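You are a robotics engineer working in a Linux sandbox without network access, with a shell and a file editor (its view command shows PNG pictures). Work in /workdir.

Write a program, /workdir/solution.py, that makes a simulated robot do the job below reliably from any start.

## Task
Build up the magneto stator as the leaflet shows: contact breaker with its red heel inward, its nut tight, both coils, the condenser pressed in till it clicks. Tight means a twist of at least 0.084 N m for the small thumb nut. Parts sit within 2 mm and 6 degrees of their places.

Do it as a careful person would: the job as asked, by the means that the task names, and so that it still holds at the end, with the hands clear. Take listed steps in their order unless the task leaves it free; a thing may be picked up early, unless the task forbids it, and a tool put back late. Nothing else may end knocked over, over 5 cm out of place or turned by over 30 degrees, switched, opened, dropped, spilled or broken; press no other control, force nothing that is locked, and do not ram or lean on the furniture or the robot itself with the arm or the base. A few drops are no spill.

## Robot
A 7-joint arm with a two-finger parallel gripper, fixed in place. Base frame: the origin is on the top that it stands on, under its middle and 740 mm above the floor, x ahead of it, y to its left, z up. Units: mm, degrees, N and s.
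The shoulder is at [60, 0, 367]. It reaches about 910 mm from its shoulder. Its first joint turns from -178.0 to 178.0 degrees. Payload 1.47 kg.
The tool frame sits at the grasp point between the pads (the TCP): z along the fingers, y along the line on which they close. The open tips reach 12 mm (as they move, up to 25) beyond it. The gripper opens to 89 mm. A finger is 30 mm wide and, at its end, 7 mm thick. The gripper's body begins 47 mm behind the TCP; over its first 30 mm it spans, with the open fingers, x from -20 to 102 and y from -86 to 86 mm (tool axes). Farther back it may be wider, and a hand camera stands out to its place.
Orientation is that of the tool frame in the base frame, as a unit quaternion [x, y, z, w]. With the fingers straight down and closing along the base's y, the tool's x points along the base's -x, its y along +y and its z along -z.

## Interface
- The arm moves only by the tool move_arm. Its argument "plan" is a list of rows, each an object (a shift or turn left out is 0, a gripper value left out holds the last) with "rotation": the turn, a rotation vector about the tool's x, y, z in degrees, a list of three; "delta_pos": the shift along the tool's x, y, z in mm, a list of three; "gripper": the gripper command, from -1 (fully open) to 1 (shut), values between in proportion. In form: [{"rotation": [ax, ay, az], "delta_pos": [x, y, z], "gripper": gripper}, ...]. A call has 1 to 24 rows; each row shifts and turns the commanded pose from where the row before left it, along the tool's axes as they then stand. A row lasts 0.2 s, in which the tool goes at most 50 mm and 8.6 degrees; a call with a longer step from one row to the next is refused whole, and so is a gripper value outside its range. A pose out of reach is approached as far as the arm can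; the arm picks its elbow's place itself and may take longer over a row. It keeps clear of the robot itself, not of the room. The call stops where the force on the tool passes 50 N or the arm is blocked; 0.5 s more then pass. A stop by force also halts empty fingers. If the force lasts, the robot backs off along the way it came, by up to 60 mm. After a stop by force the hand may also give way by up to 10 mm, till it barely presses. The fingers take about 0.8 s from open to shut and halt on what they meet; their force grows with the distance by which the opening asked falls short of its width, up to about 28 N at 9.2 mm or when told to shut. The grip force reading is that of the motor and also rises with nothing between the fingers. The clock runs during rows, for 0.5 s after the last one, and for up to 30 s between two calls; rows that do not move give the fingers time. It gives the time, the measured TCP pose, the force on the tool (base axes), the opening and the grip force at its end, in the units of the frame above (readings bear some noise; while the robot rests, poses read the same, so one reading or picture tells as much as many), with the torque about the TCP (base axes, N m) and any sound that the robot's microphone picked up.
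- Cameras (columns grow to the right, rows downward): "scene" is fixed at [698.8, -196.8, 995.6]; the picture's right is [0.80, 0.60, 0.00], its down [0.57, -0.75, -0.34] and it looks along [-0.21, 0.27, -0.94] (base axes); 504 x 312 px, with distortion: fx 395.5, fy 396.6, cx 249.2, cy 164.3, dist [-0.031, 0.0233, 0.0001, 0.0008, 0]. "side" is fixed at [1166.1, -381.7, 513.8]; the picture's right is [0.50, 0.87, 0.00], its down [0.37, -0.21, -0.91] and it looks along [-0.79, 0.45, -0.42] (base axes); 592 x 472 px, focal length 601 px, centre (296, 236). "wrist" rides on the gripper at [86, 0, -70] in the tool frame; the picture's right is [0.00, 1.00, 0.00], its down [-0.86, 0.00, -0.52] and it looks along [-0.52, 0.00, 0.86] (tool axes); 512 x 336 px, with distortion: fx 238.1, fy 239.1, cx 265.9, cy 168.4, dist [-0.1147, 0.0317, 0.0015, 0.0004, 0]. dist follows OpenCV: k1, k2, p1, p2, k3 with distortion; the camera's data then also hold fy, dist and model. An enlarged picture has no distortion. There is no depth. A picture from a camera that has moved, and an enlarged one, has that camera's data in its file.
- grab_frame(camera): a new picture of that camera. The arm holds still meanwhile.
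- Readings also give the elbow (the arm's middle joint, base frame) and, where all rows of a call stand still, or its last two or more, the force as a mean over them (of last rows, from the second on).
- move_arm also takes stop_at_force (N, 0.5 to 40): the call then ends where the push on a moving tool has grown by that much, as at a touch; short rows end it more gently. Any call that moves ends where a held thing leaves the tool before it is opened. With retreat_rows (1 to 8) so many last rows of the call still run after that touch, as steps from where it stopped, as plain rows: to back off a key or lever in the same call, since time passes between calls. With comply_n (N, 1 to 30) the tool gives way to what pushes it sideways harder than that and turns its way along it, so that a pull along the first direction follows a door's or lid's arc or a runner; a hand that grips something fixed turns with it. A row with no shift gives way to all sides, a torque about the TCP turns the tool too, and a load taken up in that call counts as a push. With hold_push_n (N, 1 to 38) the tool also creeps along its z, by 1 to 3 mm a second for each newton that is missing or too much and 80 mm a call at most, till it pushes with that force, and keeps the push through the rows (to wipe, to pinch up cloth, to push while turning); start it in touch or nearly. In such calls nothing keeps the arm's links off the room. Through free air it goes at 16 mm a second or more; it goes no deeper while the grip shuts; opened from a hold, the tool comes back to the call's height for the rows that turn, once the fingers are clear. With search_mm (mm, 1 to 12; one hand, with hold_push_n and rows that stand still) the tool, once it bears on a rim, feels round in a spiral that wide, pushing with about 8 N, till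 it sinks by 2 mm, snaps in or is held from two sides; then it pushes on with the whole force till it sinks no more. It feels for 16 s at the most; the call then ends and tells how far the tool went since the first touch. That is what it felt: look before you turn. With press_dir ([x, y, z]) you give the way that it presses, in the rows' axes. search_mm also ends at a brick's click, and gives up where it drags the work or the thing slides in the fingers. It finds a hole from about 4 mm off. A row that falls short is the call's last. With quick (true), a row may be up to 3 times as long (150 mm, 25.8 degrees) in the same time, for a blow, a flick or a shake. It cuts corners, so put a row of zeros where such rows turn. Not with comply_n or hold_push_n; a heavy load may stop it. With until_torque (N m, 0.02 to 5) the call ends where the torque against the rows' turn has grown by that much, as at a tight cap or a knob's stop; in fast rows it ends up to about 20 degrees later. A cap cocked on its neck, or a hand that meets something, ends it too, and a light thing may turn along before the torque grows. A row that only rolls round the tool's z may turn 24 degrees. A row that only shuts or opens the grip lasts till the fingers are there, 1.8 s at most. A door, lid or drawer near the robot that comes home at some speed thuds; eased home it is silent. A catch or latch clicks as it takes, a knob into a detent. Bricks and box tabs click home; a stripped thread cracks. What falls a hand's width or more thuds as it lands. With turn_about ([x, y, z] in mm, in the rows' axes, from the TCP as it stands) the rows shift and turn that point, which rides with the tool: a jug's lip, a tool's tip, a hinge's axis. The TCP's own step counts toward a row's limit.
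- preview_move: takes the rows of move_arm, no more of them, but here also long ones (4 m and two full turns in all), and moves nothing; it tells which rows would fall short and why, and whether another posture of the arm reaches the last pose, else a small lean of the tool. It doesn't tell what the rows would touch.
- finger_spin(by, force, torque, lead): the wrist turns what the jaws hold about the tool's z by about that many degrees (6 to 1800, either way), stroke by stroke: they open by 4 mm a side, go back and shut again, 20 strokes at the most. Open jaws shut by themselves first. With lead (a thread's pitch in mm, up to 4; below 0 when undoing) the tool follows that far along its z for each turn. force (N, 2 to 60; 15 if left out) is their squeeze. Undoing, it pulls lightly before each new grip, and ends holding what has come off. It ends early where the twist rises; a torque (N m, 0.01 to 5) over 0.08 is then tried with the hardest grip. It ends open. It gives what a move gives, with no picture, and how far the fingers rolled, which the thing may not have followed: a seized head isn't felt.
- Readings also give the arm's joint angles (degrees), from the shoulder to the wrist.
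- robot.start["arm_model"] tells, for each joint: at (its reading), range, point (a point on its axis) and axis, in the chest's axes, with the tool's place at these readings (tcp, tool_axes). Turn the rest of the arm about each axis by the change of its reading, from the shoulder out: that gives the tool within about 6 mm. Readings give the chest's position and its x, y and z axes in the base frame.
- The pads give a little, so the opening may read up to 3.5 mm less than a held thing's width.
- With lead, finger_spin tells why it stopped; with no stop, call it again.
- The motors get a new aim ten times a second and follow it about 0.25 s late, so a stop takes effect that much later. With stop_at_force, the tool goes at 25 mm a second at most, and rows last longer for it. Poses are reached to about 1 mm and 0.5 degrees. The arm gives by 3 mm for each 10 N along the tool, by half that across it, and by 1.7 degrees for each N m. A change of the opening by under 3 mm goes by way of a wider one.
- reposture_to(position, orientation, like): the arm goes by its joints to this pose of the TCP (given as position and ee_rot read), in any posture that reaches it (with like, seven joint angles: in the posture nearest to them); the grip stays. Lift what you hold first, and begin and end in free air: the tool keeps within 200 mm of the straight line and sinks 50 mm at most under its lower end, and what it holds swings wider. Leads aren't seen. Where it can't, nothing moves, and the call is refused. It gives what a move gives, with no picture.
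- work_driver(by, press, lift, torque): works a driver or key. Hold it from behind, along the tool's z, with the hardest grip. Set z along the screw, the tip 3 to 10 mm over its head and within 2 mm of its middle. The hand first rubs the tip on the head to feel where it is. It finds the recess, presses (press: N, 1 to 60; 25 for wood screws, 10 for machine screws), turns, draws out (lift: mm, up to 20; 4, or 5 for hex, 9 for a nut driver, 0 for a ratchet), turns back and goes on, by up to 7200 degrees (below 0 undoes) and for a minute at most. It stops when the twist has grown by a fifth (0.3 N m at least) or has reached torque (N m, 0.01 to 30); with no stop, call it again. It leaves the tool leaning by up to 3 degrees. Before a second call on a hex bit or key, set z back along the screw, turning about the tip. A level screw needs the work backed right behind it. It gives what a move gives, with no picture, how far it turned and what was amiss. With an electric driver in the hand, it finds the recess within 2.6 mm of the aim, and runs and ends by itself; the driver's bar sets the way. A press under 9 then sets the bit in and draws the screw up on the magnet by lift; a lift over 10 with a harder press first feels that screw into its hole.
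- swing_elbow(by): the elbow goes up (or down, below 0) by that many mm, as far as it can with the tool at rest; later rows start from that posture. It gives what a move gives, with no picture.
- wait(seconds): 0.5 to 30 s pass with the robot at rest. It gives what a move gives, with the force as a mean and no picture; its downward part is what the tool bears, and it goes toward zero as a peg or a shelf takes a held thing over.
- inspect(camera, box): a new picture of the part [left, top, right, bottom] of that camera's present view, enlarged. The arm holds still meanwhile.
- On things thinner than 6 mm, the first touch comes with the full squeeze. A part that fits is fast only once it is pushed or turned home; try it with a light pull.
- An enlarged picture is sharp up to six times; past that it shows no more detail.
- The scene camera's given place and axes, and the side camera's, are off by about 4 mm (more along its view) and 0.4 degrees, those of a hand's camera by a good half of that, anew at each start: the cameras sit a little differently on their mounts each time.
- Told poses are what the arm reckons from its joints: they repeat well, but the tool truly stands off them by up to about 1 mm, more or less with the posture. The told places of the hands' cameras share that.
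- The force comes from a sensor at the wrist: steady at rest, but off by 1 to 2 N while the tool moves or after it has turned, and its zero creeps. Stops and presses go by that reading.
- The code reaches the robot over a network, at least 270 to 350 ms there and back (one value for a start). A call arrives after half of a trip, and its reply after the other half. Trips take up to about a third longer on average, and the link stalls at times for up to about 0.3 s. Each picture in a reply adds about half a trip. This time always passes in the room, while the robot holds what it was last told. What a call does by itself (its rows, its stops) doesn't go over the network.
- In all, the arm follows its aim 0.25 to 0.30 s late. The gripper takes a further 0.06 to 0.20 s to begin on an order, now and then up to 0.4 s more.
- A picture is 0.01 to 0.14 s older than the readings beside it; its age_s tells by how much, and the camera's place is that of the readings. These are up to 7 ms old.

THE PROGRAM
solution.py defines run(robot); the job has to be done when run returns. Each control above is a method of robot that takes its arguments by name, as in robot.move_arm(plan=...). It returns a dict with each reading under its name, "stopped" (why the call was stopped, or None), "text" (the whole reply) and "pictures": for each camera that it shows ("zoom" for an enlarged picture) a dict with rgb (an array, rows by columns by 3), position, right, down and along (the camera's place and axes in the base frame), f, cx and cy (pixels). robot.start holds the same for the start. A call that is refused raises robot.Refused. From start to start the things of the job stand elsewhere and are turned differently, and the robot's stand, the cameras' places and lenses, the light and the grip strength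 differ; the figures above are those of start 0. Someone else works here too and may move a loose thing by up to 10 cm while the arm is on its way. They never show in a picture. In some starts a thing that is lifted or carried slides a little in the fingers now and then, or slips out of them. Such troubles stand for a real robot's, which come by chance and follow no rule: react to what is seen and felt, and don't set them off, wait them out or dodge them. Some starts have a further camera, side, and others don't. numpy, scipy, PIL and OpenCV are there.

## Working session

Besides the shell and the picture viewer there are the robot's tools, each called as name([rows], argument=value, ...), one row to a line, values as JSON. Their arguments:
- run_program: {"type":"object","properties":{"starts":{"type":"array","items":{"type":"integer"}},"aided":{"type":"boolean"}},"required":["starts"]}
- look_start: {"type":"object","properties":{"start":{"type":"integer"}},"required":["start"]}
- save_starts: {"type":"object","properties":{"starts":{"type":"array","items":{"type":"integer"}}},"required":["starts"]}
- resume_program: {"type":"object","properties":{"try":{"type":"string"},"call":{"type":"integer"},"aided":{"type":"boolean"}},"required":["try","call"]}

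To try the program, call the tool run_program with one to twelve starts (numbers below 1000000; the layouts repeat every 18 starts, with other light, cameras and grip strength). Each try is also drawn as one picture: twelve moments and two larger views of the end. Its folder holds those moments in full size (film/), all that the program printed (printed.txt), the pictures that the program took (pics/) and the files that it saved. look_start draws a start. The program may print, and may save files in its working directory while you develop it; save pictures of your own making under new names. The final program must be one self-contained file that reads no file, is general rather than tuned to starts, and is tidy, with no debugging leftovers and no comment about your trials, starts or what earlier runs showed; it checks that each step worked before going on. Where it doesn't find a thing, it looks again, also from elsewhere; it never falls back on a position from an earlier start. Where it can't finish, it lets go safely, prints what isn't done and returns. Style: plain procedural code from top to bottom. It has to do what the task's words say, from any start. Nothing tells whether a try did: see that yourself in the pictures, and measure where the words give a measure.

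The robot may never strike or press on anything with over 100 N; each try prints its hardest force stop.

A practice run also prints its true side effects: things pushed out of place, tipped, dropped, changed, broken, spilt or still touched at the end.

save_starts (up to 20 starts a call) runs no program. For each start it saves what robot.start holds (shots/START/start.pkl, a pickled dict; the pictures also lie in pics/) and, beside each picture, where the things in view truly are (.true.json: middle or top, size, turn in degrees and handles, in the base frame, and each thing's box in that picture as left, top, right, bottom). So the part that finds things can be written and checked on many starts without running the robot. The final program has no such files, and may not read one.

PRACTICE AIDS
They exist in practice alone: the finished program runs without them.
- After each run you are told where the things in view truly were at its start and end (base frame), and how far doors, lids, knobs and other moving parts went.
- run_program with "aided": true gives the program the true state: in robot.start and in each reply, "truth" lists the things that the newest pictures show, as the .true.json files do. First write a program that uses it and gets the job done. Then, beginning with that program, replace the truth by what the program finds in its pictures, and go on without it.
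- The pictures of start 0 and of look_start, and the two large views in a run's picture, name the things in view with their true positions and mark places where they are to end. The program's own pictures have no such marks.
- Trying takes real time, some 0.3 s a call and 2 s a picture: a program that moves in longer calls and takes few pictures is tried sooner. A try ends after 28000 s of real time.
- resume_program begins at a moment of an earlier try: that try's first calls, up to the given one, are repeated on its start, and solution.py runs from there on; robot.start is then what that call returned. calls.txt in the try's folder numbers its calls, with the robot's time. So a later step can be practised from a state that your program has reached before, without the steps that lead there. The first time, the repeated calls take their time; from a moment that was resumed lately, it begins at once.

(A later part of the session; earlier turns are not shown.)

View /workdir/my/a.png

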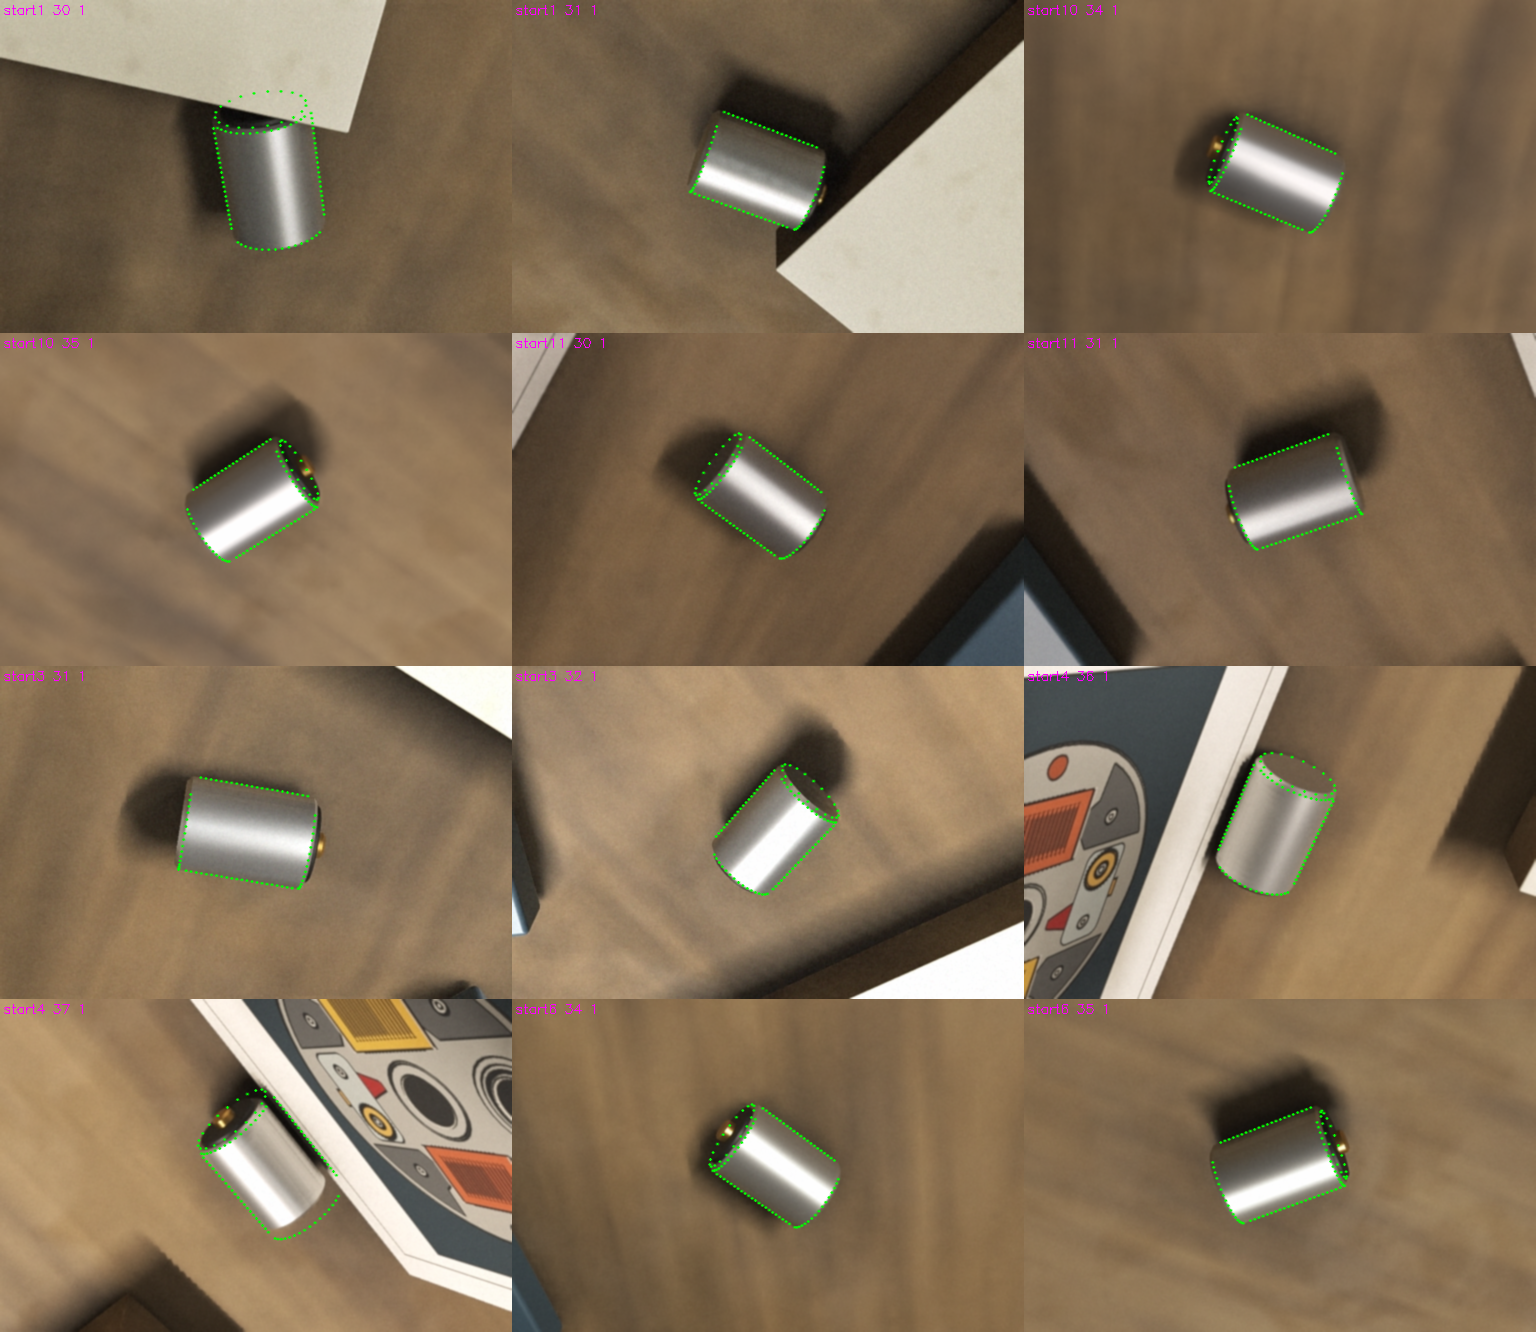

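```bash
cd /workdir; ls; ls src; wc -l src/*; cat build.sh; cat src/10_head.py src/20_models.py
```

```text
__pycache__
build.sh
bundle.py
col0.py
dev.py
fit0.py
fit1.py
fit2.py
fit3.py
fit4.py
fit5.py
fit6.py
kin0.py
lib0.py
lib1.py
mont.py
my
pics
rect.py
runs
shots
show.py
solution.py
src
start0
t1.py
t2.py
t3.py
t4.py
t4b.py
t5.py
t6.py
t7.py
truth.py
10_head.py
20_models.py
30_vision.py
40_arm.py
50_find.py
60_job.py
90_dev.py
91_truth.py
95_exp.py
96_exp.py
97_drop.py
   59 src/10_head.py
  227 src/20_models.py
  192 src/30_vision.py
  191 src/40_arm.py
  186 src/50_find.py
  368 src/60_job.py
   35 src/90_dev.py
   12 src/91_truth.py
   39 src/95_exp.py
   40 src/96_exp.py
   51 src/97_drop.py
 1400 total
#!/bin/bash
# build.sh final | dev | truth
cd /workdir
case $1 in
 final) cat src/[1-8]*.py > solution.py;;
 dev) cat src/[1-8]*.py src/90_dev.py > solution.py;;
 truth) cat src/[1-8]*.py src/90_dev.py src/91_truth.py > solution.py;;
esac
python3 -m py_compile solution.py && wc -l solution.py
"""Builds up the magneto stator: breaker, thumb nut, condenser, ignition coil, lighting coil.

Lengths are in mm and angles in degrees. A pose is a 4 x 4 matrix. Each thing has a model of
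edges and coloured spots, which is searched for in a picture and then fitted to it.
"""
from types import SimpleNamespace

import cv2
import numpy as np
from scipy.optimize import least_squares
from scipy.spatial.transform import Rotation

inv = np.linalg.inv
norm = np.linalg.norm
UP = np.array([0.0, 0.0, 1.0])


# ---------------------------------------------------------------- geometry

def pose(at=(0, 0, 0), turn=(0, 0, 0)):
    """The pose with a given place and rotation vector."""
    result = np.eye(4)
    result[:3, :3] = Rotation.from_rotvec(np.radians(turn)).as_matrix()
    result[:3, 3] = at
    return result


def flat_pose(x, y, z, yaw=0.0):
    return pose((x, y, z), (0, 0, yaw))


def carry(frame, points):
    """Points given in a frame, as seen from outside it."""
    return np.asarray(points, float) @ frame[:3, :3].T + frame[:3, 3]


def turn_of(frame):
    return np.degrees(Rotation.from_matrix(frame[:3, :3]).as_rotvec())


def yaw_of(frame):
    return np.degrees(np.arctan2(frame[1, 0], frame[0, 0]))


def tilt_of(frame):
    return np.degrees(np.arccos(np.clip(frame[2, 2], -1, 1)))


def unit(vectors):
    return vectors / (norm(vectors, axis=-1, keepdims=True) + 1e-12)


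def ramp(value, zero, one):
    return np.clip((value - zero) / (one - zero), 0, 1)


def box_corners(low, high):
    return np.array([(x, y, z) for x in (low[0], high[0]) for y in (low[1], high[1]) for z in (low[2], high[2])], float)


# ---------------------------------------------------------------- models of the things

BLUE, GOLD, RED, GREY, DARK, WHITE, DULL = range(7)
NEAR, FAR = 1, -1
ANY, BRIGHTER, DARKER = (0, 0, 0), (0.7, 0.6, 0.3), (-0.58, -0.58, -0.58)
WARMER, COOLER, REDDER = (0.7, 0.1, -0.8), (-0.7, -0.1, 0.8), (0.8, -0.5, -0.3)


def edge(points, tangents, inside=ANY, weight=1.0, bulge=0.0, half=0, face=0):
    """Edge samples. Outlines run anticlockwise, and `inside` tells how the colour differs within.

    A sample with a bulge lies on a round thing's axis and stands for its silhouette.
    With `half`, an outline counts only on the side NEAR to the camera, or FAR from it.
    With `face`, it lies on the end that looks along x (1) or against it (-1), and counts only from there.
    """
    tangents = unit(np.asarray(tangents, float))
    looks = np.tile([bulge, weight, *inside], (len(points), 1))
    return np.hstack([points, tangents, looks, half * np.cross(tangents, UP) + (face, 0, 0)])


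def ring(x, y, z, radius, count, **look):
    angle = (np.arange(count) + 0.5) * 2 * np.pi / count
    c, s = np.cos(angle), np.sin(angle)
    return edge(np.c_[x + radius * c, y + radius * s, z + 0 * c], np.c_[-s, c, 0 * c], **look)


def line(start, end, count, **look):
    start, end = np.array(start, float), np.array(end, float)
    share = (np.arange(count)[:, None] + 0.5) / count
    return edge(start + share * (end - start), np.tile(end - start, (count, 1)), **look)


def path(corners, z, spacing, **look):
    return np.vstack([line((*a, z), (*b, z), max(1, round(norm(np.subtract(b, a)) / spacing)), **look)
                      for a, b in zip(corners, corners[1:])])


def rectangle(half_x, half_y, z, spacing, corner, **look):
    corners = []
    for quarter, (x, y) in enumerate(((1, 1), (-1, 1), (-1, -1), (1, -1))):
        for angle in np.radians(90 * quarter + np.linspace(0, 90, 1 + round(1.6 * corner / spacing + 0.6))):
            corners.append((x * (half_x - corner) + corner * np.cos(angle), y * (half_y - corner) + corner * np.sin(angle)))
    return path(corners + corners[:1], z, spacing, **look)


def post(x, y, low, high, radius, count, **look):
    return np.vstack([line((x, y, low), (x, y, high), count, bulge=radius, **look),
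                      line((x, y, high), (x, y, low), count, bulge=radius, **look)])


def barrel(start, end, z, radius, **look):
    """The two flanks of a round piece that lies along x."""
    return np.vstack([line((a, 0, z), (b, 0, z), round(end - start), bulge=radius, **look)
                      for a, b in ((start, end), (end, start))])


def hoop(x, y, z, radius, count, span=360, **look):
    """An upright ring round a line along x, or the `span` of it at the top."""
    angle = np.radians(span) * ((np.arange(count) + 0.5) / count - 0.5) * (look.get("face") or 1)
    c, s = np.cos(angle), np.sin(angle)
    return edge(np.c_[x + 0 * c, y - radius * s, z + radius * c], np.c_[0 * c, -c, -s] * (look.get("face") or 1), **look)


def spots(colour, z, places, share, face=0):
    """Places of one colour, which together have that share in a match."""
    return np.array([(x, y, z, colour, share / len(places), face, 0, 0) for x, y in places], float)


def circle(radius, count, x=0.0):
    return [(x + radius * np.cos(a), radius * np.sin(a)) for a in np.arange(count) * 2 * np.pi / count]


def mirrored(places):
    return [(sx * x, sy * y) for x, y in places for sx in (-1, 1) for sy in (-1, 1)]


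def model(name, low, high, top, grain, period, edges, paint, rough=()):
    """`top` is the height of the main face, `grain` the search step, `period` the turn after which
    the thing looks the same (0 if round). Rough edges serve for the search but not for the fit."""
    return SimpleNamespace(name=name, low=np.array(low, float), high=np.array(high, float), top=top, grain=grain,
                           period=period, edges=np.vstack(edges), all_edges=np.vstack([*edges, *rough]),
                           paint=np.vstack(paint))


def breaker_model(side):
    """The heel points along y. It lies towards -x with the right side up (1), and towards +x upside down (-1)."""
    heel = [(side * x, y) for x, y in ((-0.7, 9), (-3, 15.9), (-5.9, 15.9), (-8.2, 9))]
    return model(
        "contact breaker", (-15, -8.5, 0), (15, 16, 10), 10, 0.6, 360,
        [rectangle(14.95, 7.46, 10, 1.2, 3), rectangle(14.95, 7.46, 0, 1.2, 3, half=NEAR, weight=0.7), path(heel, 9.55, 1.5),
         ring(-9 * side, 0, 10, 2.25, 20, inside=DARKER), ring(8 * side, 0, 10, 2.45, 20, inside=DARKER)],
        [spots(RED, 9.5, [(side * x, y) for x, y in ((-4.5, 10), (-4.5, 12), (-4.5, 14), (-6, 11), (-3, 11))], 0.3),
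         spots(GREY, 10, mirrored([(3, 4), (12, 4)]), 0.1)])


POLE = [(20, -5.5), *[(46 * np.sin(a), 25 - 46 * np.cos(a)) for a in np.radians(np.linspace(26.8, 67.8, 12))], (20, 7.8)]


def coil_model(name, colour, other_colour):
    """The holes lie along x, and the straight side faces +y. Top and bottom are alike."""
    edges = [ring(x, 0, 14.5, 2.25, 16, inside=DARKER, weight=1.5) for x in (-27, 27)]
    for outline in (POLE, [(-x, y) for x, y in POLE[::-1]]):
        edges += [path(outline, 14.5, 2), path(outline, 5.5, 3, half=NEAR, weight=0.5)]
    flanges = [line((x, -9, 20.3), (x, 9, 20.3), 8) for x in (-16.4, 16.4)]
    winding = mirrored([(3, 2), (9, 2), (3, 6), (9, 6)])
    paint = [spots(colour, 19.5, winding, 0.3), spots(other_colour, 19.5, winding, -0.2),
             spots(GREY, 14.5, [(-33, 2), (33, 2), (-25, -7), (25, -7)], 0.1)]
    return model(name, (-42.5, -16, 0), (42.5, 10, 20), 14.5, 1.2, 360, edges, paint, flanges)


PLATE = model(
    "stator plate", (-65, -56, 0), (65, 56, 52), 31, 1.5, 360,
    [ring(0, 0, 30.85, 48.6, 120, inside=BRIGHTER), ring(-43, 0, 31.1, 3, 16, inside=WARMER, weight=2),
     ring(43, 0, 31.1, 3, 16, inside=WARMER, weight=2), ring(0, 0, 35.1, 7.87, 24, inside=DARKER),
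     ring(0, 0, 35, 11.14, 24, weight=0.5), ring(0, 33, 39.05, 12.47, 32), ring(0, 33, 39.05, 10.48, 28),
     *[post(x, y, 41, 50, 2, 5) for x, y in mirrored([(25, 27)])],
     rectangle(64.7, 55.75, 15.35, 5, 3, inside=COOLER, weight=0.7)],
    [spots(BLUE, 16, mirrored([(58, 49), (58, 33), (42, 49)]), 0.25), spots(GREY, 31, circle(20, 8), 0.05),
     spots(DARK, 35, circle(3, 4), 0.05), spots(GOLD, 31, circle(1, 3, -43), 0.08),
     spots(RED, 31, circle(1, 3, 43), 0.08)])
BREAKER = breaker_model(1)
NUT = model(
    "thumb nut", (-6.5, -6.5, 0), (6.5, 6.5, 21), 21, 0.3, 0,
    [ring(0, 0, 20.57, 2.25, 24, inside=DARKER, half=FAR), ring(0, 0, 21, 2.66, 24), ring(0, 0, 21, 5.29, 40),
     post(0, 0, 7, 19, 6.58, 10, inside=WARMER), ring(0, 0, 0.3, 5.83, 24, inside=WARMER, half=NEAR)],
    [spots(GOLD, 21, circle(4, 8), 0.2), spots(GOLD, 10, circle(2, 4), 0.15), spots(DARK, 21, circle(0.7, 3), 0.1)])
CONDENSER = model(
    "condenser", (-9, -9, 0), (9, 9, 28), 25.6, 0.4, 0,
    [ring(0, 0, 25.62, 7.55, 48, inside=DARKER, half=FAR), ring(0, 0, 24.95, 7.55, 48, inside=DARKER, half=NEAR),
     ring(0, 0, 27.56, 2.45, 24, inside=WARMER, half=FAR), ring(0, 0, 25.62, 2.45, 24, inside=WARMER, half=NEAR),
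     ring(0, 0, 24.95, 8.45, 32, weight=0.5, half=NEAR), ring(0, 0, 24.3, 9.05, 40, weight=0.5),
     post(0, 0, 3, 22, 9.05, 12), ring(0, 0, 0.96, 9.05, 32, half=NEAR)],
    [spots(GOLD, 28, circle(0.8, 3), 0.2), spots(DARK, 25.6, circle(5.3, 8), 0.15), spots(GREY, 25.6, circle(6, 8), 0.1)])
IGNITION = coil_model("ignition coil", GOLD, RED)
LIGHTING = coil_model("lighting coil", RED, GOLD)
BOARD = model(
    "board", (-100, -85, 0), (100, 85, 20), 20, 4.0, 180,
    [rectangle(100, 85, 20, 6, 4, inside=BRIGHTER)],
    [spots(WHITE, 20, mirrored([(88, 73), (88, 25), (45, 73), (0, 73), (45, 25)]), 0.3),
     spots(DULL, 20, mirrored([(116, 60), (116, 20), (75, 101), (25, 101)]), 0.25)])


# The leaflet leans back from its lower edge, which runs along x. Only its lower row of pictures is modelled.
LEAFLET_FACE = pose(turn=(61, 0, 0))
LEAFLET = model(
    "leaflet", (-210, 0, 0), (210, 193, 265), 0, 6.0, 360,
    [path([(-210, 90), (-210, 0), (210, 0), (210, 90)], 0, 10, inside=BRIGHTER)],
    [spots(WHITE, 0, [(x, 10) for x in range(-190, 191, 38)] + [(x, 118) for x in (-155, -55, 45)], 0.25),
     spots(DULL, 0, [(x, -22) for x in range(-190, 191, 38)], 0.1), spots(GREY, 0, [(-150, 60), (-50, 60)], 0.1),
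     spots(DARK, 0, [(20, 62), (75, 55), (118, 40), (185, 40), (118, 95), (185, 95)], 0.15)])
for table in (LEAFLET.all_edges[:, :3], LEAFLET.all_edges[:, 3:6], LEAFLET.paint[:, :3]):
    table[:] = carry(LEAFLET_FACE, table)


def fitting(part, seat, width, grip, entry, caught, floor, push):
    """How a part is put on. Its `seat` is given on the plate, whose x points to the orange dot and whose y
    to the socket. The pads hold it `width` apart, with the middle of their tips at `grip`. It meets the plate
    `entry` over its seat and stays on by itself below `caught`. The finger tips keep above `floor`."""
    vars(part).update(seat=seat, width=width, grip=grip, entry=entry, caught=caught, floor=floor, push=push, rests=[part])
    return part


PARTS = (fitting(BREAKER, flat_pose(0, -31, 31), 24, (-2, 4, 2.5), entry=18, caught=11, floor=36, push=10),
         fitting(NUT, flat_pose(8, -31, 41), 13, (0, 0, 13), entry=8, caught=5.8, floor=53.5, push=7),
         fitting(CONDENSER, flat_pose(0, 33, 31), 18, (0, 0, 13), entry=8, caught=4, floor=36, push=14),
         fitting(IGNITION, flat_pose(-25, 0, 32, -90), 20, (0, 0, 6.5), entry=14.5, caught=11, floor=41.5, push=10),
         fitting(LIGHTING, flat_pose(25, 0, 32, 90), 20, (0, 0, 6.5), entry=14.5, caught=11, floor=41.5, push=10))


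def fallen(part, rest, width, grip, lean, turn):
    """Notes another way that a part may lie, and how it is righted: the pads hold it `width` apart across its y,
    with the middle of their tips at `grip` and the hand leaning towards +x. Then +x is turned up by `turn`."""
    part.rests.append(rest)
    vars(rest).update(width=width, grip=grip, lean=lean, turn=turn)


def coil_on_edge(coil, colour, other_colour, up):
    """A coil that stands on its straight side (1) or on the tips of its poles (-1)."""
    middle = 13 - 3 * up
    rim = [(length, middle - up * y) for length, y in (POLE[1:-1] if up > 0 else POLE[-2:])]
    edges = [line((x, end * a[0], a[1]), (x, end * b[0], b[1]), max(1, round(abs(b[0] - a[0]) / 2)))
             for a, b in zip(rim, rim[1:]) for x, end in mirrored([(4.5, 1)])]
    edges += [line((-4.5, end * y, z), (4.5, end * y, z), 6) for y, z in (rim[0], rim[-1]) for end in (-1, 1)]
    edges += [line((-10, y, middle + 10), (10, y, middle + 10), 10) for y in (-16.4, 16.4)]
    edges += [line((x, -14 * np.sign(x), middle + 5.5), (x, 14 * np.sign(x), middle + 5.5), 14, bulge=4, inside=WARMER)
              for x in (-5.5, 5.5)]
    edges += [hoop(4.5 * face, y, middle, 2.25, 8, inside=DARKER, face=face) for face, y in mirrored([(1, 27)])]
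    winding = mirrored([(2, 3), (2, 9), (6, 3), (6, 9)])
    paint = [spots(colour, middle + 9.5, winding, 0.3), spots(other_colour, middle + 9.5, winding, -0.2),
             spots(GREY, 22, mirrored([(2, 27)]), 0.1)]
    return model(coil.name, (-10, -42.5, 0), (10, 42.5, 26), 20, 1.2, 180, edges, paint)


fallen(NUT, model(
    NUT.name, (-10.5, -6.5, 0), (10.5, 6.5, 13), 10, 0.35, 360,
    [barrel(-10, -4, 6.5, 5.83, weight=2), barrel(-3, 9, 6.5, 6.55), hoop(-10.2, 0, 6.5, 5.83, 12, 130),
     hoop(-3.7, 0, 6.5, 6.3, 12, 130), hoop(9.5, 0, 6.5, 6.5, 12, 130), hoop(10.5, 0, 6.5, 2.5, 10, face=1),
     hoop(-10.5, 0, 6.5, 2.5, 10, face=-1)],
    [spots(GOLD, 12, mirrored([(2, 2.5), (7, 2.5)]), 0.3)],
    [line((-2, y, 12.3), (8, y, 12.3), 6) for y in (-3, -1, 1, 3)]), 13, (-3, 0, 0), lean=58, turn=86)
fallen(CONDENSER, model(
    CONDENSER.name, (-13, -9, 0), (15, 9, 18), 14, 0.45, 360,
    [barrel(-11, 11, 9, 9.05), hoop(-12, 0, 9, 9, 16, 130), hoop(11.6, 0, 9, 9, 16, 130),
     hoop(-12.8, 0, 9, 8.4, 20, face=-1), hoop(12.4, 0, 9, 7.6, 20, inside=DARKER, face=1)],
    [spots(GREY, 17, mirrored([(3, 3), (9, 3)]), 0.15), spots(GOLD, 9, circle(0.7, 3, 14.5), 0.15, face=1),
     spots(DARK, 9, [(12.6, -5), (12.6, 5)], 0.1, face=1), spots(GREY, 9, [(-13, -5), (-13, 0), (-13, 5)], 0.05, face=-1)]),
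    18, (-4, 0, 0), lean=58, turn=86)
fallen(BREAKER, breaker_model(-1), 24, (-5, 4, 0), lean=58, turn=88)
fallen(BREAKER, model(
    BREAKER.name, (-5, -8.5, 0), (5, 16, 30), 28, 0.6, 360,
    [*[line((x, -5, 30), (x, 5, 30), 8) for x in (-5, 5)], *[line((-5, y, 29), (5, y, 29), 8) for y in (-6.8, 6.8)],
     *[line((x, 8, 23.3), (x, 15.9, 21), 6) for x in (-4.5, 4.5)], line((-4.5, 15.9, 20.5), (4.5, 15.9, 20.5), 8),
     *[hoop(5 * face, 0, z, 2.3, 10, inside=DARKER, face=face) for face in (-1, 1) for z in (7, 24)],
     *[line((5 * face, y, 3), (5 * face, y, 27), 10, face=face) for face, y in mirrored([(1, 7.46)])]],
    [spots(RED, 22, [(x, y) for x in (-2.5, 0, 2.5) for y in (12, 14.5)], 0.3)]), 24, (0, 4, 14), lean=25, turn=55)
fallen(BREAKER, model(
    BREAKER.name, (-5, -15, 0), (5, 15, 24), 16, 0.6, 360,
    [*[line((x, -12, 16), (x, 12, 16), 18) for x in (-5, 5)], *[line((-5, y, 15), (5, y, 15), 8) for y in (-14.2, 14.2)],
     *[line((x, -4.5 + 3.7 * end, 17.5), (x, -4.5 + 1.5 * end, 24.3), 4) for x, end in mirrored([(4.5, 1)])],
     *[line((-4.5, y, 24.3), (4.5, y, 24.3), 6) for y in (-5.9, -3)],
     *[hoop(5 * face, y, 8.4, 2.3, 10, inside=DARKER, face=face) for face in (-1, 1) for y in (-9, 8)]],
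    [spots(RED, 23, [(x, y) for x in (-2.5, 0, 2.5) for y in (-5.5, -3.5)], 0.3)]), 30, (3, 0, 0), lean=25, turn=55)
for side in (1, -1):
    fallen(IGNITION, coil_on_edge(IGNITION, GOLD, RED, side), 33.5, (20.7, 0, 0), lean=0, turn=62)
    fallen(LIGHTING, coil_on_edge(LIGHTING, RED, GOLD, side), 33.5, (20.7, 0, 0), lean=0, turn=62)
```

```bash
cd /workdir; cat src/30_vision.py src/40_arm.py
```

```text
# ---------------------------------------------------------------- seeing

def make_view(picture, blocks=()):
    """A picture with its camera. Blocks are boxes (pose, low, high) that hide what is behind them."""
    camera = np.eye(4)
    camera[:3] = np.column_stack([picture[key] for key in ("right", "down", "along", "position")])
    camera[:3, :3] = Rotation.from_matrix(camera[:3, :3]).as_matrix()
    return SimpleNamespace(rgb=cv2.GaussianBlur(np.asarray(picture["rgb"], np.float32), (0, 0), 0.7),
                           pose=camera, blocks=list(blocks), dist=picture.get("dist"),
                           focal=np.array([picture["f"], picture.get("fy", picture["f"])]),
                           centre=np.array([picture["cx"], picture["cy"]]))


def project(view, points):
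    local = (points - view.pose[:3, 3]) @ view.pose[:3, :3]
    ray = local[..., :2] / np.maximum(local[..., 2:], 1.0)
    if view.dist is not None:
        r2 = np.minimum((ray ** 2).sum(-1, keepdims=True), 3.0)
        ray = ray * (1 + view.dist[0] * r2 + view.dist[1] * r2 ** 2)
    return ray * view.focal + view.centre


def in_sight(view, points):
    """Which points are within the picture and not behind a block."""
    pixels = project(view, points)
    seen = ((pixels > 2) & (pixels < np.array(view.rgb.shape[1::-1]) - 3)).all(-1)
    for frame, low, high in view.blocks:
        eye = carry(inv(frame), view.pose[:3, 3])
        way = carry(inv(frame), points) - eye + 1e-9
        a, b = (low - eye) / way, (high - eye) / way
        enter, leave = np.minimum(a, b).max(-1), np.maximum(a, b).min(-1)
        seen &= ~((enter < leave) & (enter < 1) & (leave > 0))
    return seen


def pixel_size(view, point):
    return (point - view.pose[:3, 3]) @ view.pose[:3, 2] / view.focal[0]


def facing_camera(view, samples, frame):
    """Those of a model's edge samples or spots that face the camera."""
    to_eye = unit(carry(inv(frame), view.pose[:3, 3]) - samples[:, :3])
    return samples[~samples[:, -3:].any(1) | ((samples[:, -3:] * to_eye).sum(1) > 0.1)]


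def placed_edges(view, edges, frame):
    """Points and tangents of a model's edges in the base frame."""
    points, tangents = carry(frame, edges[:, :3]), edges[:, 3:6] @ frame[:3, :3].T
    return points + edges[:, 6:7] * unit(np.cross(tangents, view.pose[:3, 3] - points)), tangents


def feature_maps(rgb, seen, width):
    """Per pixel: the strength of an edge in each of 12 directions, then the likeness to each colour."""
    log = np.log(rgb + 15)
    gx, gy = (cv2.Sobel(log, cv2.CV_32F, *order, scale=0.125) for order in ((1, 0), (0, 1)))
    along, across, power = (cv2.GaussianBlur(part.mean(2), (0, 0), 0.6)
                            for part in (gx * gx - gy * gy, 2 * gx * gy, gx * gx + gy * gy))
    gain = 1 / (power + 0.03 ** 2)
    maps = [gain * (along * np.cos(a) + across * np.sin(a)) for a in np.arange(12) * np.pi / 6]
    log = np.log(rgb + 6)
    ruddy, sallow, light = log[..., 0] - log[..., 1], log[..., 1] - log[..., 2], log.mean(2)
    weight = seen.astype(np.float32) + 1e-4
    contrast = light - cv2.blur(light * weight, (width, width)) / cv2.blur(weight, (width, width))
    grey = ramp(np.maximum(abs(ruddy) * 1.3, abs(sallow)), 0.4, 0.22)
    white = grey * ramp(contrast, -0.05, 0.15)
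    maps += [ramp(ruddy + sallow, -0.02, -0.2), ramp(sallow, 0.35, 0.65) * ramp(ruddy, 0.55, 0.35),
             ramp(ruddy, 0.25, 0.42), grey, ramp(contrast, -0.1, -0.5), white, 1 - white]
    return np.stack(maps).astype(np.float32) * cv2.erode(seen.astype(np.float32), np.ones((3, 3)))


def scan(view, thing, frames, reach, grain=None, count=1):
    """Slides a model, in each of the given poses, up to `reach` along its main face.

    Gives the best places as (score, pose); the score is 1 for a perfect match.
    """
    plane = frames[0] @ flat_pose(0, 0, thing.top)
    pixel = pixel_size(view, plane[:3, 3])
    step = max(grain or thing.grain, 0.8 * pixel)
    eye = carry(inv(plane), view.pose[:3, 3])

    def on_plane(points):
        points = carry(inv(plane), points)
        return (eye[:2] + (points[:, :2] - eye[:2]) * eye[2] / (eye[2] - points[:, 2:])) / step

    templates = []
    for frame in frames:
        edges, paint = facing_camera(view, thing.all_edges, frame), facing_camera(view, thing.paint, frame)
        points, tangents = placed_edges(view, edges, frame)
        places = on_plane(points)
        way = on_plane(points + 0.1 * tangents) - places
        direction = np.round(np.arctan2(way[:, 0], -way[:, 1]) * 12 / np.pi) % 12
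        weights = edges[:, 7] / edges[:, 7].sum() * (1 - paint[:, 4].clip(0).sum())
        places = np.round(np.vstack([places, on_plane(carry(frame, paint[:, :3]))])).astype(int)
        templates.append((places, np.r_[direction, 12 + paint[:, 3]].astype(int), np.r_[weights, paint[:, 4]]))

    slide, rim = int(np.ceil(reach / step)), max(abs(places).max() for places, _, _ in templates)
    ticks = np.arange(-slide - rim, slide + rim + 1) * step
    grid = carry(plane, np.dstack([*np.meshgrid(ticks, ticks), np.zeros((len(ticks),) * 2)]))
    rgb = cv2.GaussianBlur(view.rgb, (0, 0), 0.4 * step / pixel) if step > 1.5 * pixel else view.rgb
    flat = cv2.remap(rgb, project(view, grid).astype(np.float32), None, cv2.INTER_LINEAR, borderMode=cv2.BORDER_REPLICATE)
    maps = feature_maps(flat, in_sight(view, grid), 3 * rim)

    size = 2 * slide + 1
    best, which = np.full((size, size), -1, np.float32), np.zeros((size, size), int)
    for index, (places, channels, weights) in enumerate(templates):
        score = np.zeros((size, size), np.float32)
        for (x, y), channel, weight in zip((places + rim).tolist(), channels.tolist(), weights.tolist()):
            score += weight * maps[channel, y:y + size, x:x + size]
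        which[score > best] = index
        best = np.maximum(best, score)
    found = []
    for _ in range(count):
        y, x = np.unravel_index(best.argmax(), best.shape)
        shift = plane[:3, :2] @ ((x - slide) * step, (y - slide) * step)
        found.append((float(best[y, x]), pose(shift) @ frames[which[y, x]]))
        cv2.circle(best, (int(x), int(y)), int(rim), -1, -1)
    return found


def find_edges(view, edges, frame, width):
    """Looks across each edge in sight, about `width` pixels either way, for its place in the picture."""
    edges = facing_camera(view, edges, frame)
    points, tangents = placed_edges(view, edges, frame)
    use = in_sight(view, points)
    if use.sum() < 12:
        return None
    points, tangents, weight, inside = points[use], tangents[use], edges[use, 7], edges[use, 8:11]
    pixels = project(view, points)
    way = unit(project(view, points + 0.1 * tangents) - pixels)
    normals = np.c_[way[:, 1], -way[:, 0]]
    offsets = np.arange(-round(4 * width) - 3, round(4 * width) + 4) / 2
    places = pixels[:, None] + normals[:, None] * offsets[:, None]
    profile = sum(cv2.remap(view.rgb, (places + side * way[:, None]).astype(np.float32), None, cv2.INTER_LINEAR,
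                            borderMode=cv2.BORDER_REPLICATE) for side in (-1, 0, 1)) / 3
    change = profile[:, 4:] - profile[:, :-4]
    signed = np.maximum((change * inside[:, None]).sum(2), 0)
    strength = np.where(inside.any(1)[:, None], signed, norm(change, axis=2)) / (profile.mean((1, 2))[:, None] + 30)
    left, middle, right, offsets = strength[:, :-2], strength[:, 1:-1], strength[:, 2:], offsets[3:-3]
    trust = middle ** 2 / (middle ** 2 + 0.08 ** 2) * ((middle >= left) & (middle > right))
    pick = (np.arange(len(points)), (trust * middle ** 0.3 * np.exp(-0.5 * (offsets / width) ** 2)).argmax(1))
    bend = np.minimum(left[pick] - 2 * middle[pick] + right[pick], -1e-6)
    miss = offsets[pick[1]] + np.clip(0.25 * (left[pick] - right[pick]) / bend, -0.25, 0.25)
    return SimpleNamespace(weight=weight, points=points, pixels=pixels, normals=normals, miss=miss, trust=trust[pick])


def fit(view, thing, frame, prior, spread, reach):
    """Fits a model's edges to the picture, starting within `reach` of them.

    `spread` tells how far (x, y, z, then turns, in the thing's axes) it may well be from `prior`.
    Gives the share of the edges in sight that were found, and the pose.
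    """
    pivot = flat_pose(0, 0, thing.top)
    pixel = pixel_size(view, carry(frame, pivot[:3, 3]))
    finest = max(1.5, 0.2 / pixel)
    stiffness = 1 / np.array(spread, float) ** 2
    for width in [*np.geomspace(max(reach / pixel, finest), finest, 5), finest, finest]:
        found = find_edges(view, thing.edges, frame, width)
        if found is None:
            return 0.0, frame
        arms, axes = found.points - carry(frame, pivot[:3, 3]), frame[:3, :3].T
        motions = [*axes, *[np.cross(np.radians(axis), arms) for axis in axes]]
        slope = np.column_stack([((project(view, found.points + 0.01 * motion) - found.pixels) * found.normals).sum(1)
                                 for motion in motions]) / 0.01
        gap = inv(frame @ pivot) @ prior @ pivot
        pull, move, weight = stiffness * np.r_[gap[:3, 3], turn_of(gap)], np.zeros(6), found.weight
        for _ in range(4):
            heed = weight * found.trust / (1 + ((found.miss - slope @ move) / (0.4 * width)) ** 2) * (1.2 / width) ** 2
            move = np.linalg.solve(slope.T * heed @ slope + np.diag(stiffness), slope.T * heed @ found.miss + pull)
        frame = frame @ pivot @ pose(move[:3], move[3:]) @ inv(pivot)
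    near = abs(found.miss - slope @ move) < 0.75 * finest
    return float((weight * found.trust * near).sum() / weight.sum()), frame


def turned(frame, thing, yaws=None):
    """A pose in the given turns about its z, or in all that look different."""
    yaws = range(0, thing.period, 5) if yaws is None else yaws
    return [frame @ flat_pose(0, 0, 0, yaw) for yaw in (yaws if thing.period else [0])]


def match(view, thing, frames, reach, spread):
    """Searches for a thing and fits it. Gives the quality of the match, from 0 to 1, and the pose."""
    best = (0.0, frames[0])
    for score, rough in scan(view, thing, frames, reach, count=1 + 2 * (reach > 40)):
        closer = scan(view, thing, turned(rough, thing, (0, -1, 1, -2, 2, -3, 3)), 2 * thing.grain, thing.grain / 2.5)[0][1]
        share, frame = fit(view, thing, closer, closer, spread, thing.grain / 2)
        visible = in_sight(view, carry(frame, thing.all_edges[:, :3])).mean()
        quality = min(share, score / max(visible, 0.3))
        if quality > best[0]:
            best = (quality, frame)
    return best


# ---------------------------------------------------------------- the arm

# What is known in this run: the last reply, the commanded pose, where things lie, what is held.
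now = SimpleNamespace()

DOWN = pose(turn=(180, 0, 0))
FULLY_OPEN = 88.8


class Trouble(Exception):
    """A step did not work, and may be tried again."""


def command(name, **arguments):
    try:
        now.reply = getattr(now.robot, name)(**arguments)
    except now.robot.Refused as refusal:
        raise Trouble(f"{name} was refused: {refusal}")
    if now.held and "left the tool" in (now.reply["stopped"] or ""):
        now.aim = tool()
        raise Trouble(f"the {now.held[0].name} has slipped out of the fingers")
    sounds = now.reply["text"].partition("heard:")[2].partition("\n")[0]
    now.clicked = "snap" in sounds or now.clicked and "pop" not in sounds
    return now.reply


def tool():
    """The measured pose of the tool."""
    frame = pose(now.reply["position"])
    frame[:3, :3] = Rotation.from_quat(now.reply["ee_rot"]).as_matrix()
    return frame


def raised(frame, height):
    return pose((0, 0, height)) @ frame


def tip_reach(opening):
    """How far the finger tips stand beyond the TCP."""
    return np.interp(opening, (0, 20, 31, 45, 60, 75, FULLY_OPEN), (24.5, 25, 24.5, 23, 20.5, 16.5, 12))


def swing(goal, joints):
    """Takes the tool to a pose by its joints. Tells whether it got there unstopped."""
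    stopped = command("reposture_to", position=goal[:3, 3].tolist(), like=list(map(float, joints)),
                      orientation=Rotation.from_matrix(goal[:3, :3]).as_quat().tolist())["stopped"]
    command("wait", seconds=0.5)
    now.aim = tool() if stopped else goal
    return not stopped


def glide(goal, step=40.0, **options):
    """Takes the tool straight to a pose in rows of at most `step`. Tells whether it got there unstopped."""
    start, way, turn = now.aim, goal[:3, 3] - now.aim[:3, 3], turn_of(inv(now.aim) @ goal)
    count = int(np.ceil(max(norm(way) / step, norm(turn) / 6, 1)))
    rows = [{"delta_pos": ((start @ pose(turn=turn * i / count))[:3, :3].T @ way / count).tolist(),
             "rotation": (turn / count).tolist()} for i in range(count)]
    now.aim = goal
    for first in range(0, count, 24):
        reply = command("move_arm", plan=rows[first:first + 24], **options)
        if reply["stopped"]:
            share = (tool()[:3, 3] - start[:3, 3]) @ way / max(way @ way, 0.01)
            now.aim = pose(share * way) @ start @ pose(turn=np.clip(share, 0, 1) * turn)
            return False
        if "out of reach" in reply["text"]:
            swing(tool(), reply["joint angles"])
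            return False
    return True


def set_fingers(opening):
    """Opens to that width, or shuts with the full force at 0. Gives the opening reached."""
    command("move_arm", plan=[{"gripper": float(np.clip(1 - 2 * opening / FULLY_OPEN, -1, 1))}, {}, {}])
    return now.reply["opening"]


def chain(joints):
    """The tool's pose at these joint angles, and each joint's axis and a point on it."""
    arm, frame, axes, points = now.arm, now.chest, [], []
    for angle, axis, point in zip(joints - np.array(arm["at"]), unit(np.array(arm["axis"])), np.array(arm["point"])):
        axes.append(frame[:3, :3] @ axis)
        points.append(carry(frame, point))
        turn = np.eye(4)
        turn[:3, :3] = cv2.Rodrigues(np.radians(angle) * axis)[0]
        turn[:3, 3] = point - turn[:3, :3] @ point
        frame = frame @ turn
    end = pose(arm["tcp"])
    end[:3, :3] = np.array(arm["tool_axes"]).T
    return frame @ end, np.array(axes), np.array(points)


def posture(goal):
    """Joint angles for a pose with the elbow up and no joint near its end, or None."""
    away = goal[:2, 3] - now.shoulder[:2]
    bearing, out = np.degrees(np.arctan2(away[1], away[0])), ramp(norm(away), 200, 700)
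    free, ranges = [0, 1, 3, 4, 5, 6], np.array(now.arm["range"])
    for swivel in (0, 15, -15):
        joints = np.array([bearing, 55 * out, swivel, 165 - 95 * out, 0, 20 + 30 * out, bearing - yaw_of(goal)])
        for _ in range(20):
            frame, axes, points = chain(joints)
            error = np.r_[goal[:3, 3] - frame[:3, 3], 5 * turn_of(goal @ inv(frame))]
            if norm(error) < 0.5:
                break
            slope = np.hstack([np.radians(np.cross(axes, frame[:3, 3] - points)), 5 * axes])[free].T
            joints[free] += np.clip(np.linalg.solve(slope.T @ slope + 0.01 * np.eye(6), slope.T @ error), -20, 20)
        joints[6] = (joints[6] + 180) % 360 - 180
        within = (joints > ranges[:, 0] + 3) & (joints < ranges[:, 1] - 3)
        if norm(error) >= 0.5 or joints[3] < 40 or not within[:6].all():
            return None
        if within[6]:
            return joints
    return None


# ---------------------------------------------------------------- keeping clear

def box_points(low, high, spacing):
    ticks = [np.linspace(a, b, int(np.ceil((b - a) / spacing)) + 1) for a, b in zip(low, high)]
    points = np.stack(np.meshgrid(*ticks), -1).reshape(-1, 3)
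    return points[((points == low) | (points == high)).any(1)]


def finger_boxes(opening):
    """Both fingers, each as a thin tip, a thicker middle and its links, in the tool's axes."""
    tip, inner = tip_reach(opening), opening / 2
    boxes = []
    for thickness, low, high in ((8, tip - 5, tip), (13, -5, tip - 5), (18, -25, -5)):
        boxes += [(np.array([-15, inner, low]), np.array([15, inner + thickness, high])),
                  (np.array([-15, -inner - thickness, low]), np.array([15, -inner, high]))]
    return boxes


def lowest_finger(frame, opening):
    """The height of the fingers' lowest corner with the tool in that pose."""
    return min(carry(frame, box_corners(*box))[:, 2].min() for box in finger_boxes(opening))


def hand_points(opening):
    links = 66 + max(0, opening - 31) * 0.35
    body = [((-15, -links, -60), (15, links, -33)), ((-27, -51, -100), (27, 51, -47)), ((-45, -51, -280), (45, 51, -100)),
            ((-57, -17, -120), (0, 17, -80)), ((20, -22, -125), (105, 22, -55))]
    return np.vstack([box_points(low, high, 6) for low, high in finger_boxes(opening)]
                     + [box_points(low, high, 16) for low, high in body])


def obstacles(without=()):
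    """Boxes as (pose, low, high, rounding about z, the gap to keep)."""
    base = np.eye(4)
    boxes = [(base, (-135, -130, 0), (135, 220, 100), 0, 8), (base, (60, 0, 0), (60, 0, 420), 65, 15),
             (base, (-100, 180, 0), (-100, 180, 1000), 40, 15)]
    for thing, frame in now.lies.values():
        if thing is LEAFLET:
            boxes.append((frame @ LEAFLET_FACE, (-215, 0, -60), (215, 305, 0), 0, 25))
        elif thing.name not in without:
            boxes.append((frame, thing.low, thing.high, 0, 5))
    return boxes


def crowding(points, boxes):
    """By how much the points fall short of the gap to keep, at the worst."""
    worst = 0.0
    for frame, low, high, rounding, gap in boxes:
        local = carry(inv(frame), points)
        outside = np.maximum(low - local, local - high)
        beside = norm(np.maximum(outside[:, :2], 0), axis=1) + np.minimum(outside[:, :2].max(1), 0) - rounding
        worst = max(worst, gap - np.maximum(beside, outside[:, 2]).min())
    return worst


def travel(goal):
    """Takes the tool through free air to a pose, over a higher way where the direct one is not clear."""
    points, without = hand_points(now.reply["opening"]), ()
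    if now.held:
        thing, in_hand = now.held
        points, without = np.vstack([points, carry(in_hand, box_points(thing.low, thing.high, 8))]), [thing.name]
    boxes = obstacles(without)
    allowed = 1 + max(crowding(carry(end, points), boxes) for end in (now.aim, goal))
    for height in (0, 40, 100, 180, 260):
        start, end = (frame @ pose((0, 0, -max(0, min(height, 340 - frame[2, 3])))) for frame in (now.aim, goal))
        first, last = posture(start) if height else np.array(now.reply["joint angles"]), posture(end)
        if first is None or last is None:
            continue
        way = [chain(first + share * (last - first))[0] for share in np.linspace(0, 1, 25)]
        if max(crowding(carry(frame, points), boxes) for frame in way) <= allowed:
            break
    else:
        raise Trouble("no clear way")
    if (height and not glide(start)) or not swing(end, last) or (height and not glide(goal)):
        raise Trouble("stopped on the way")
```

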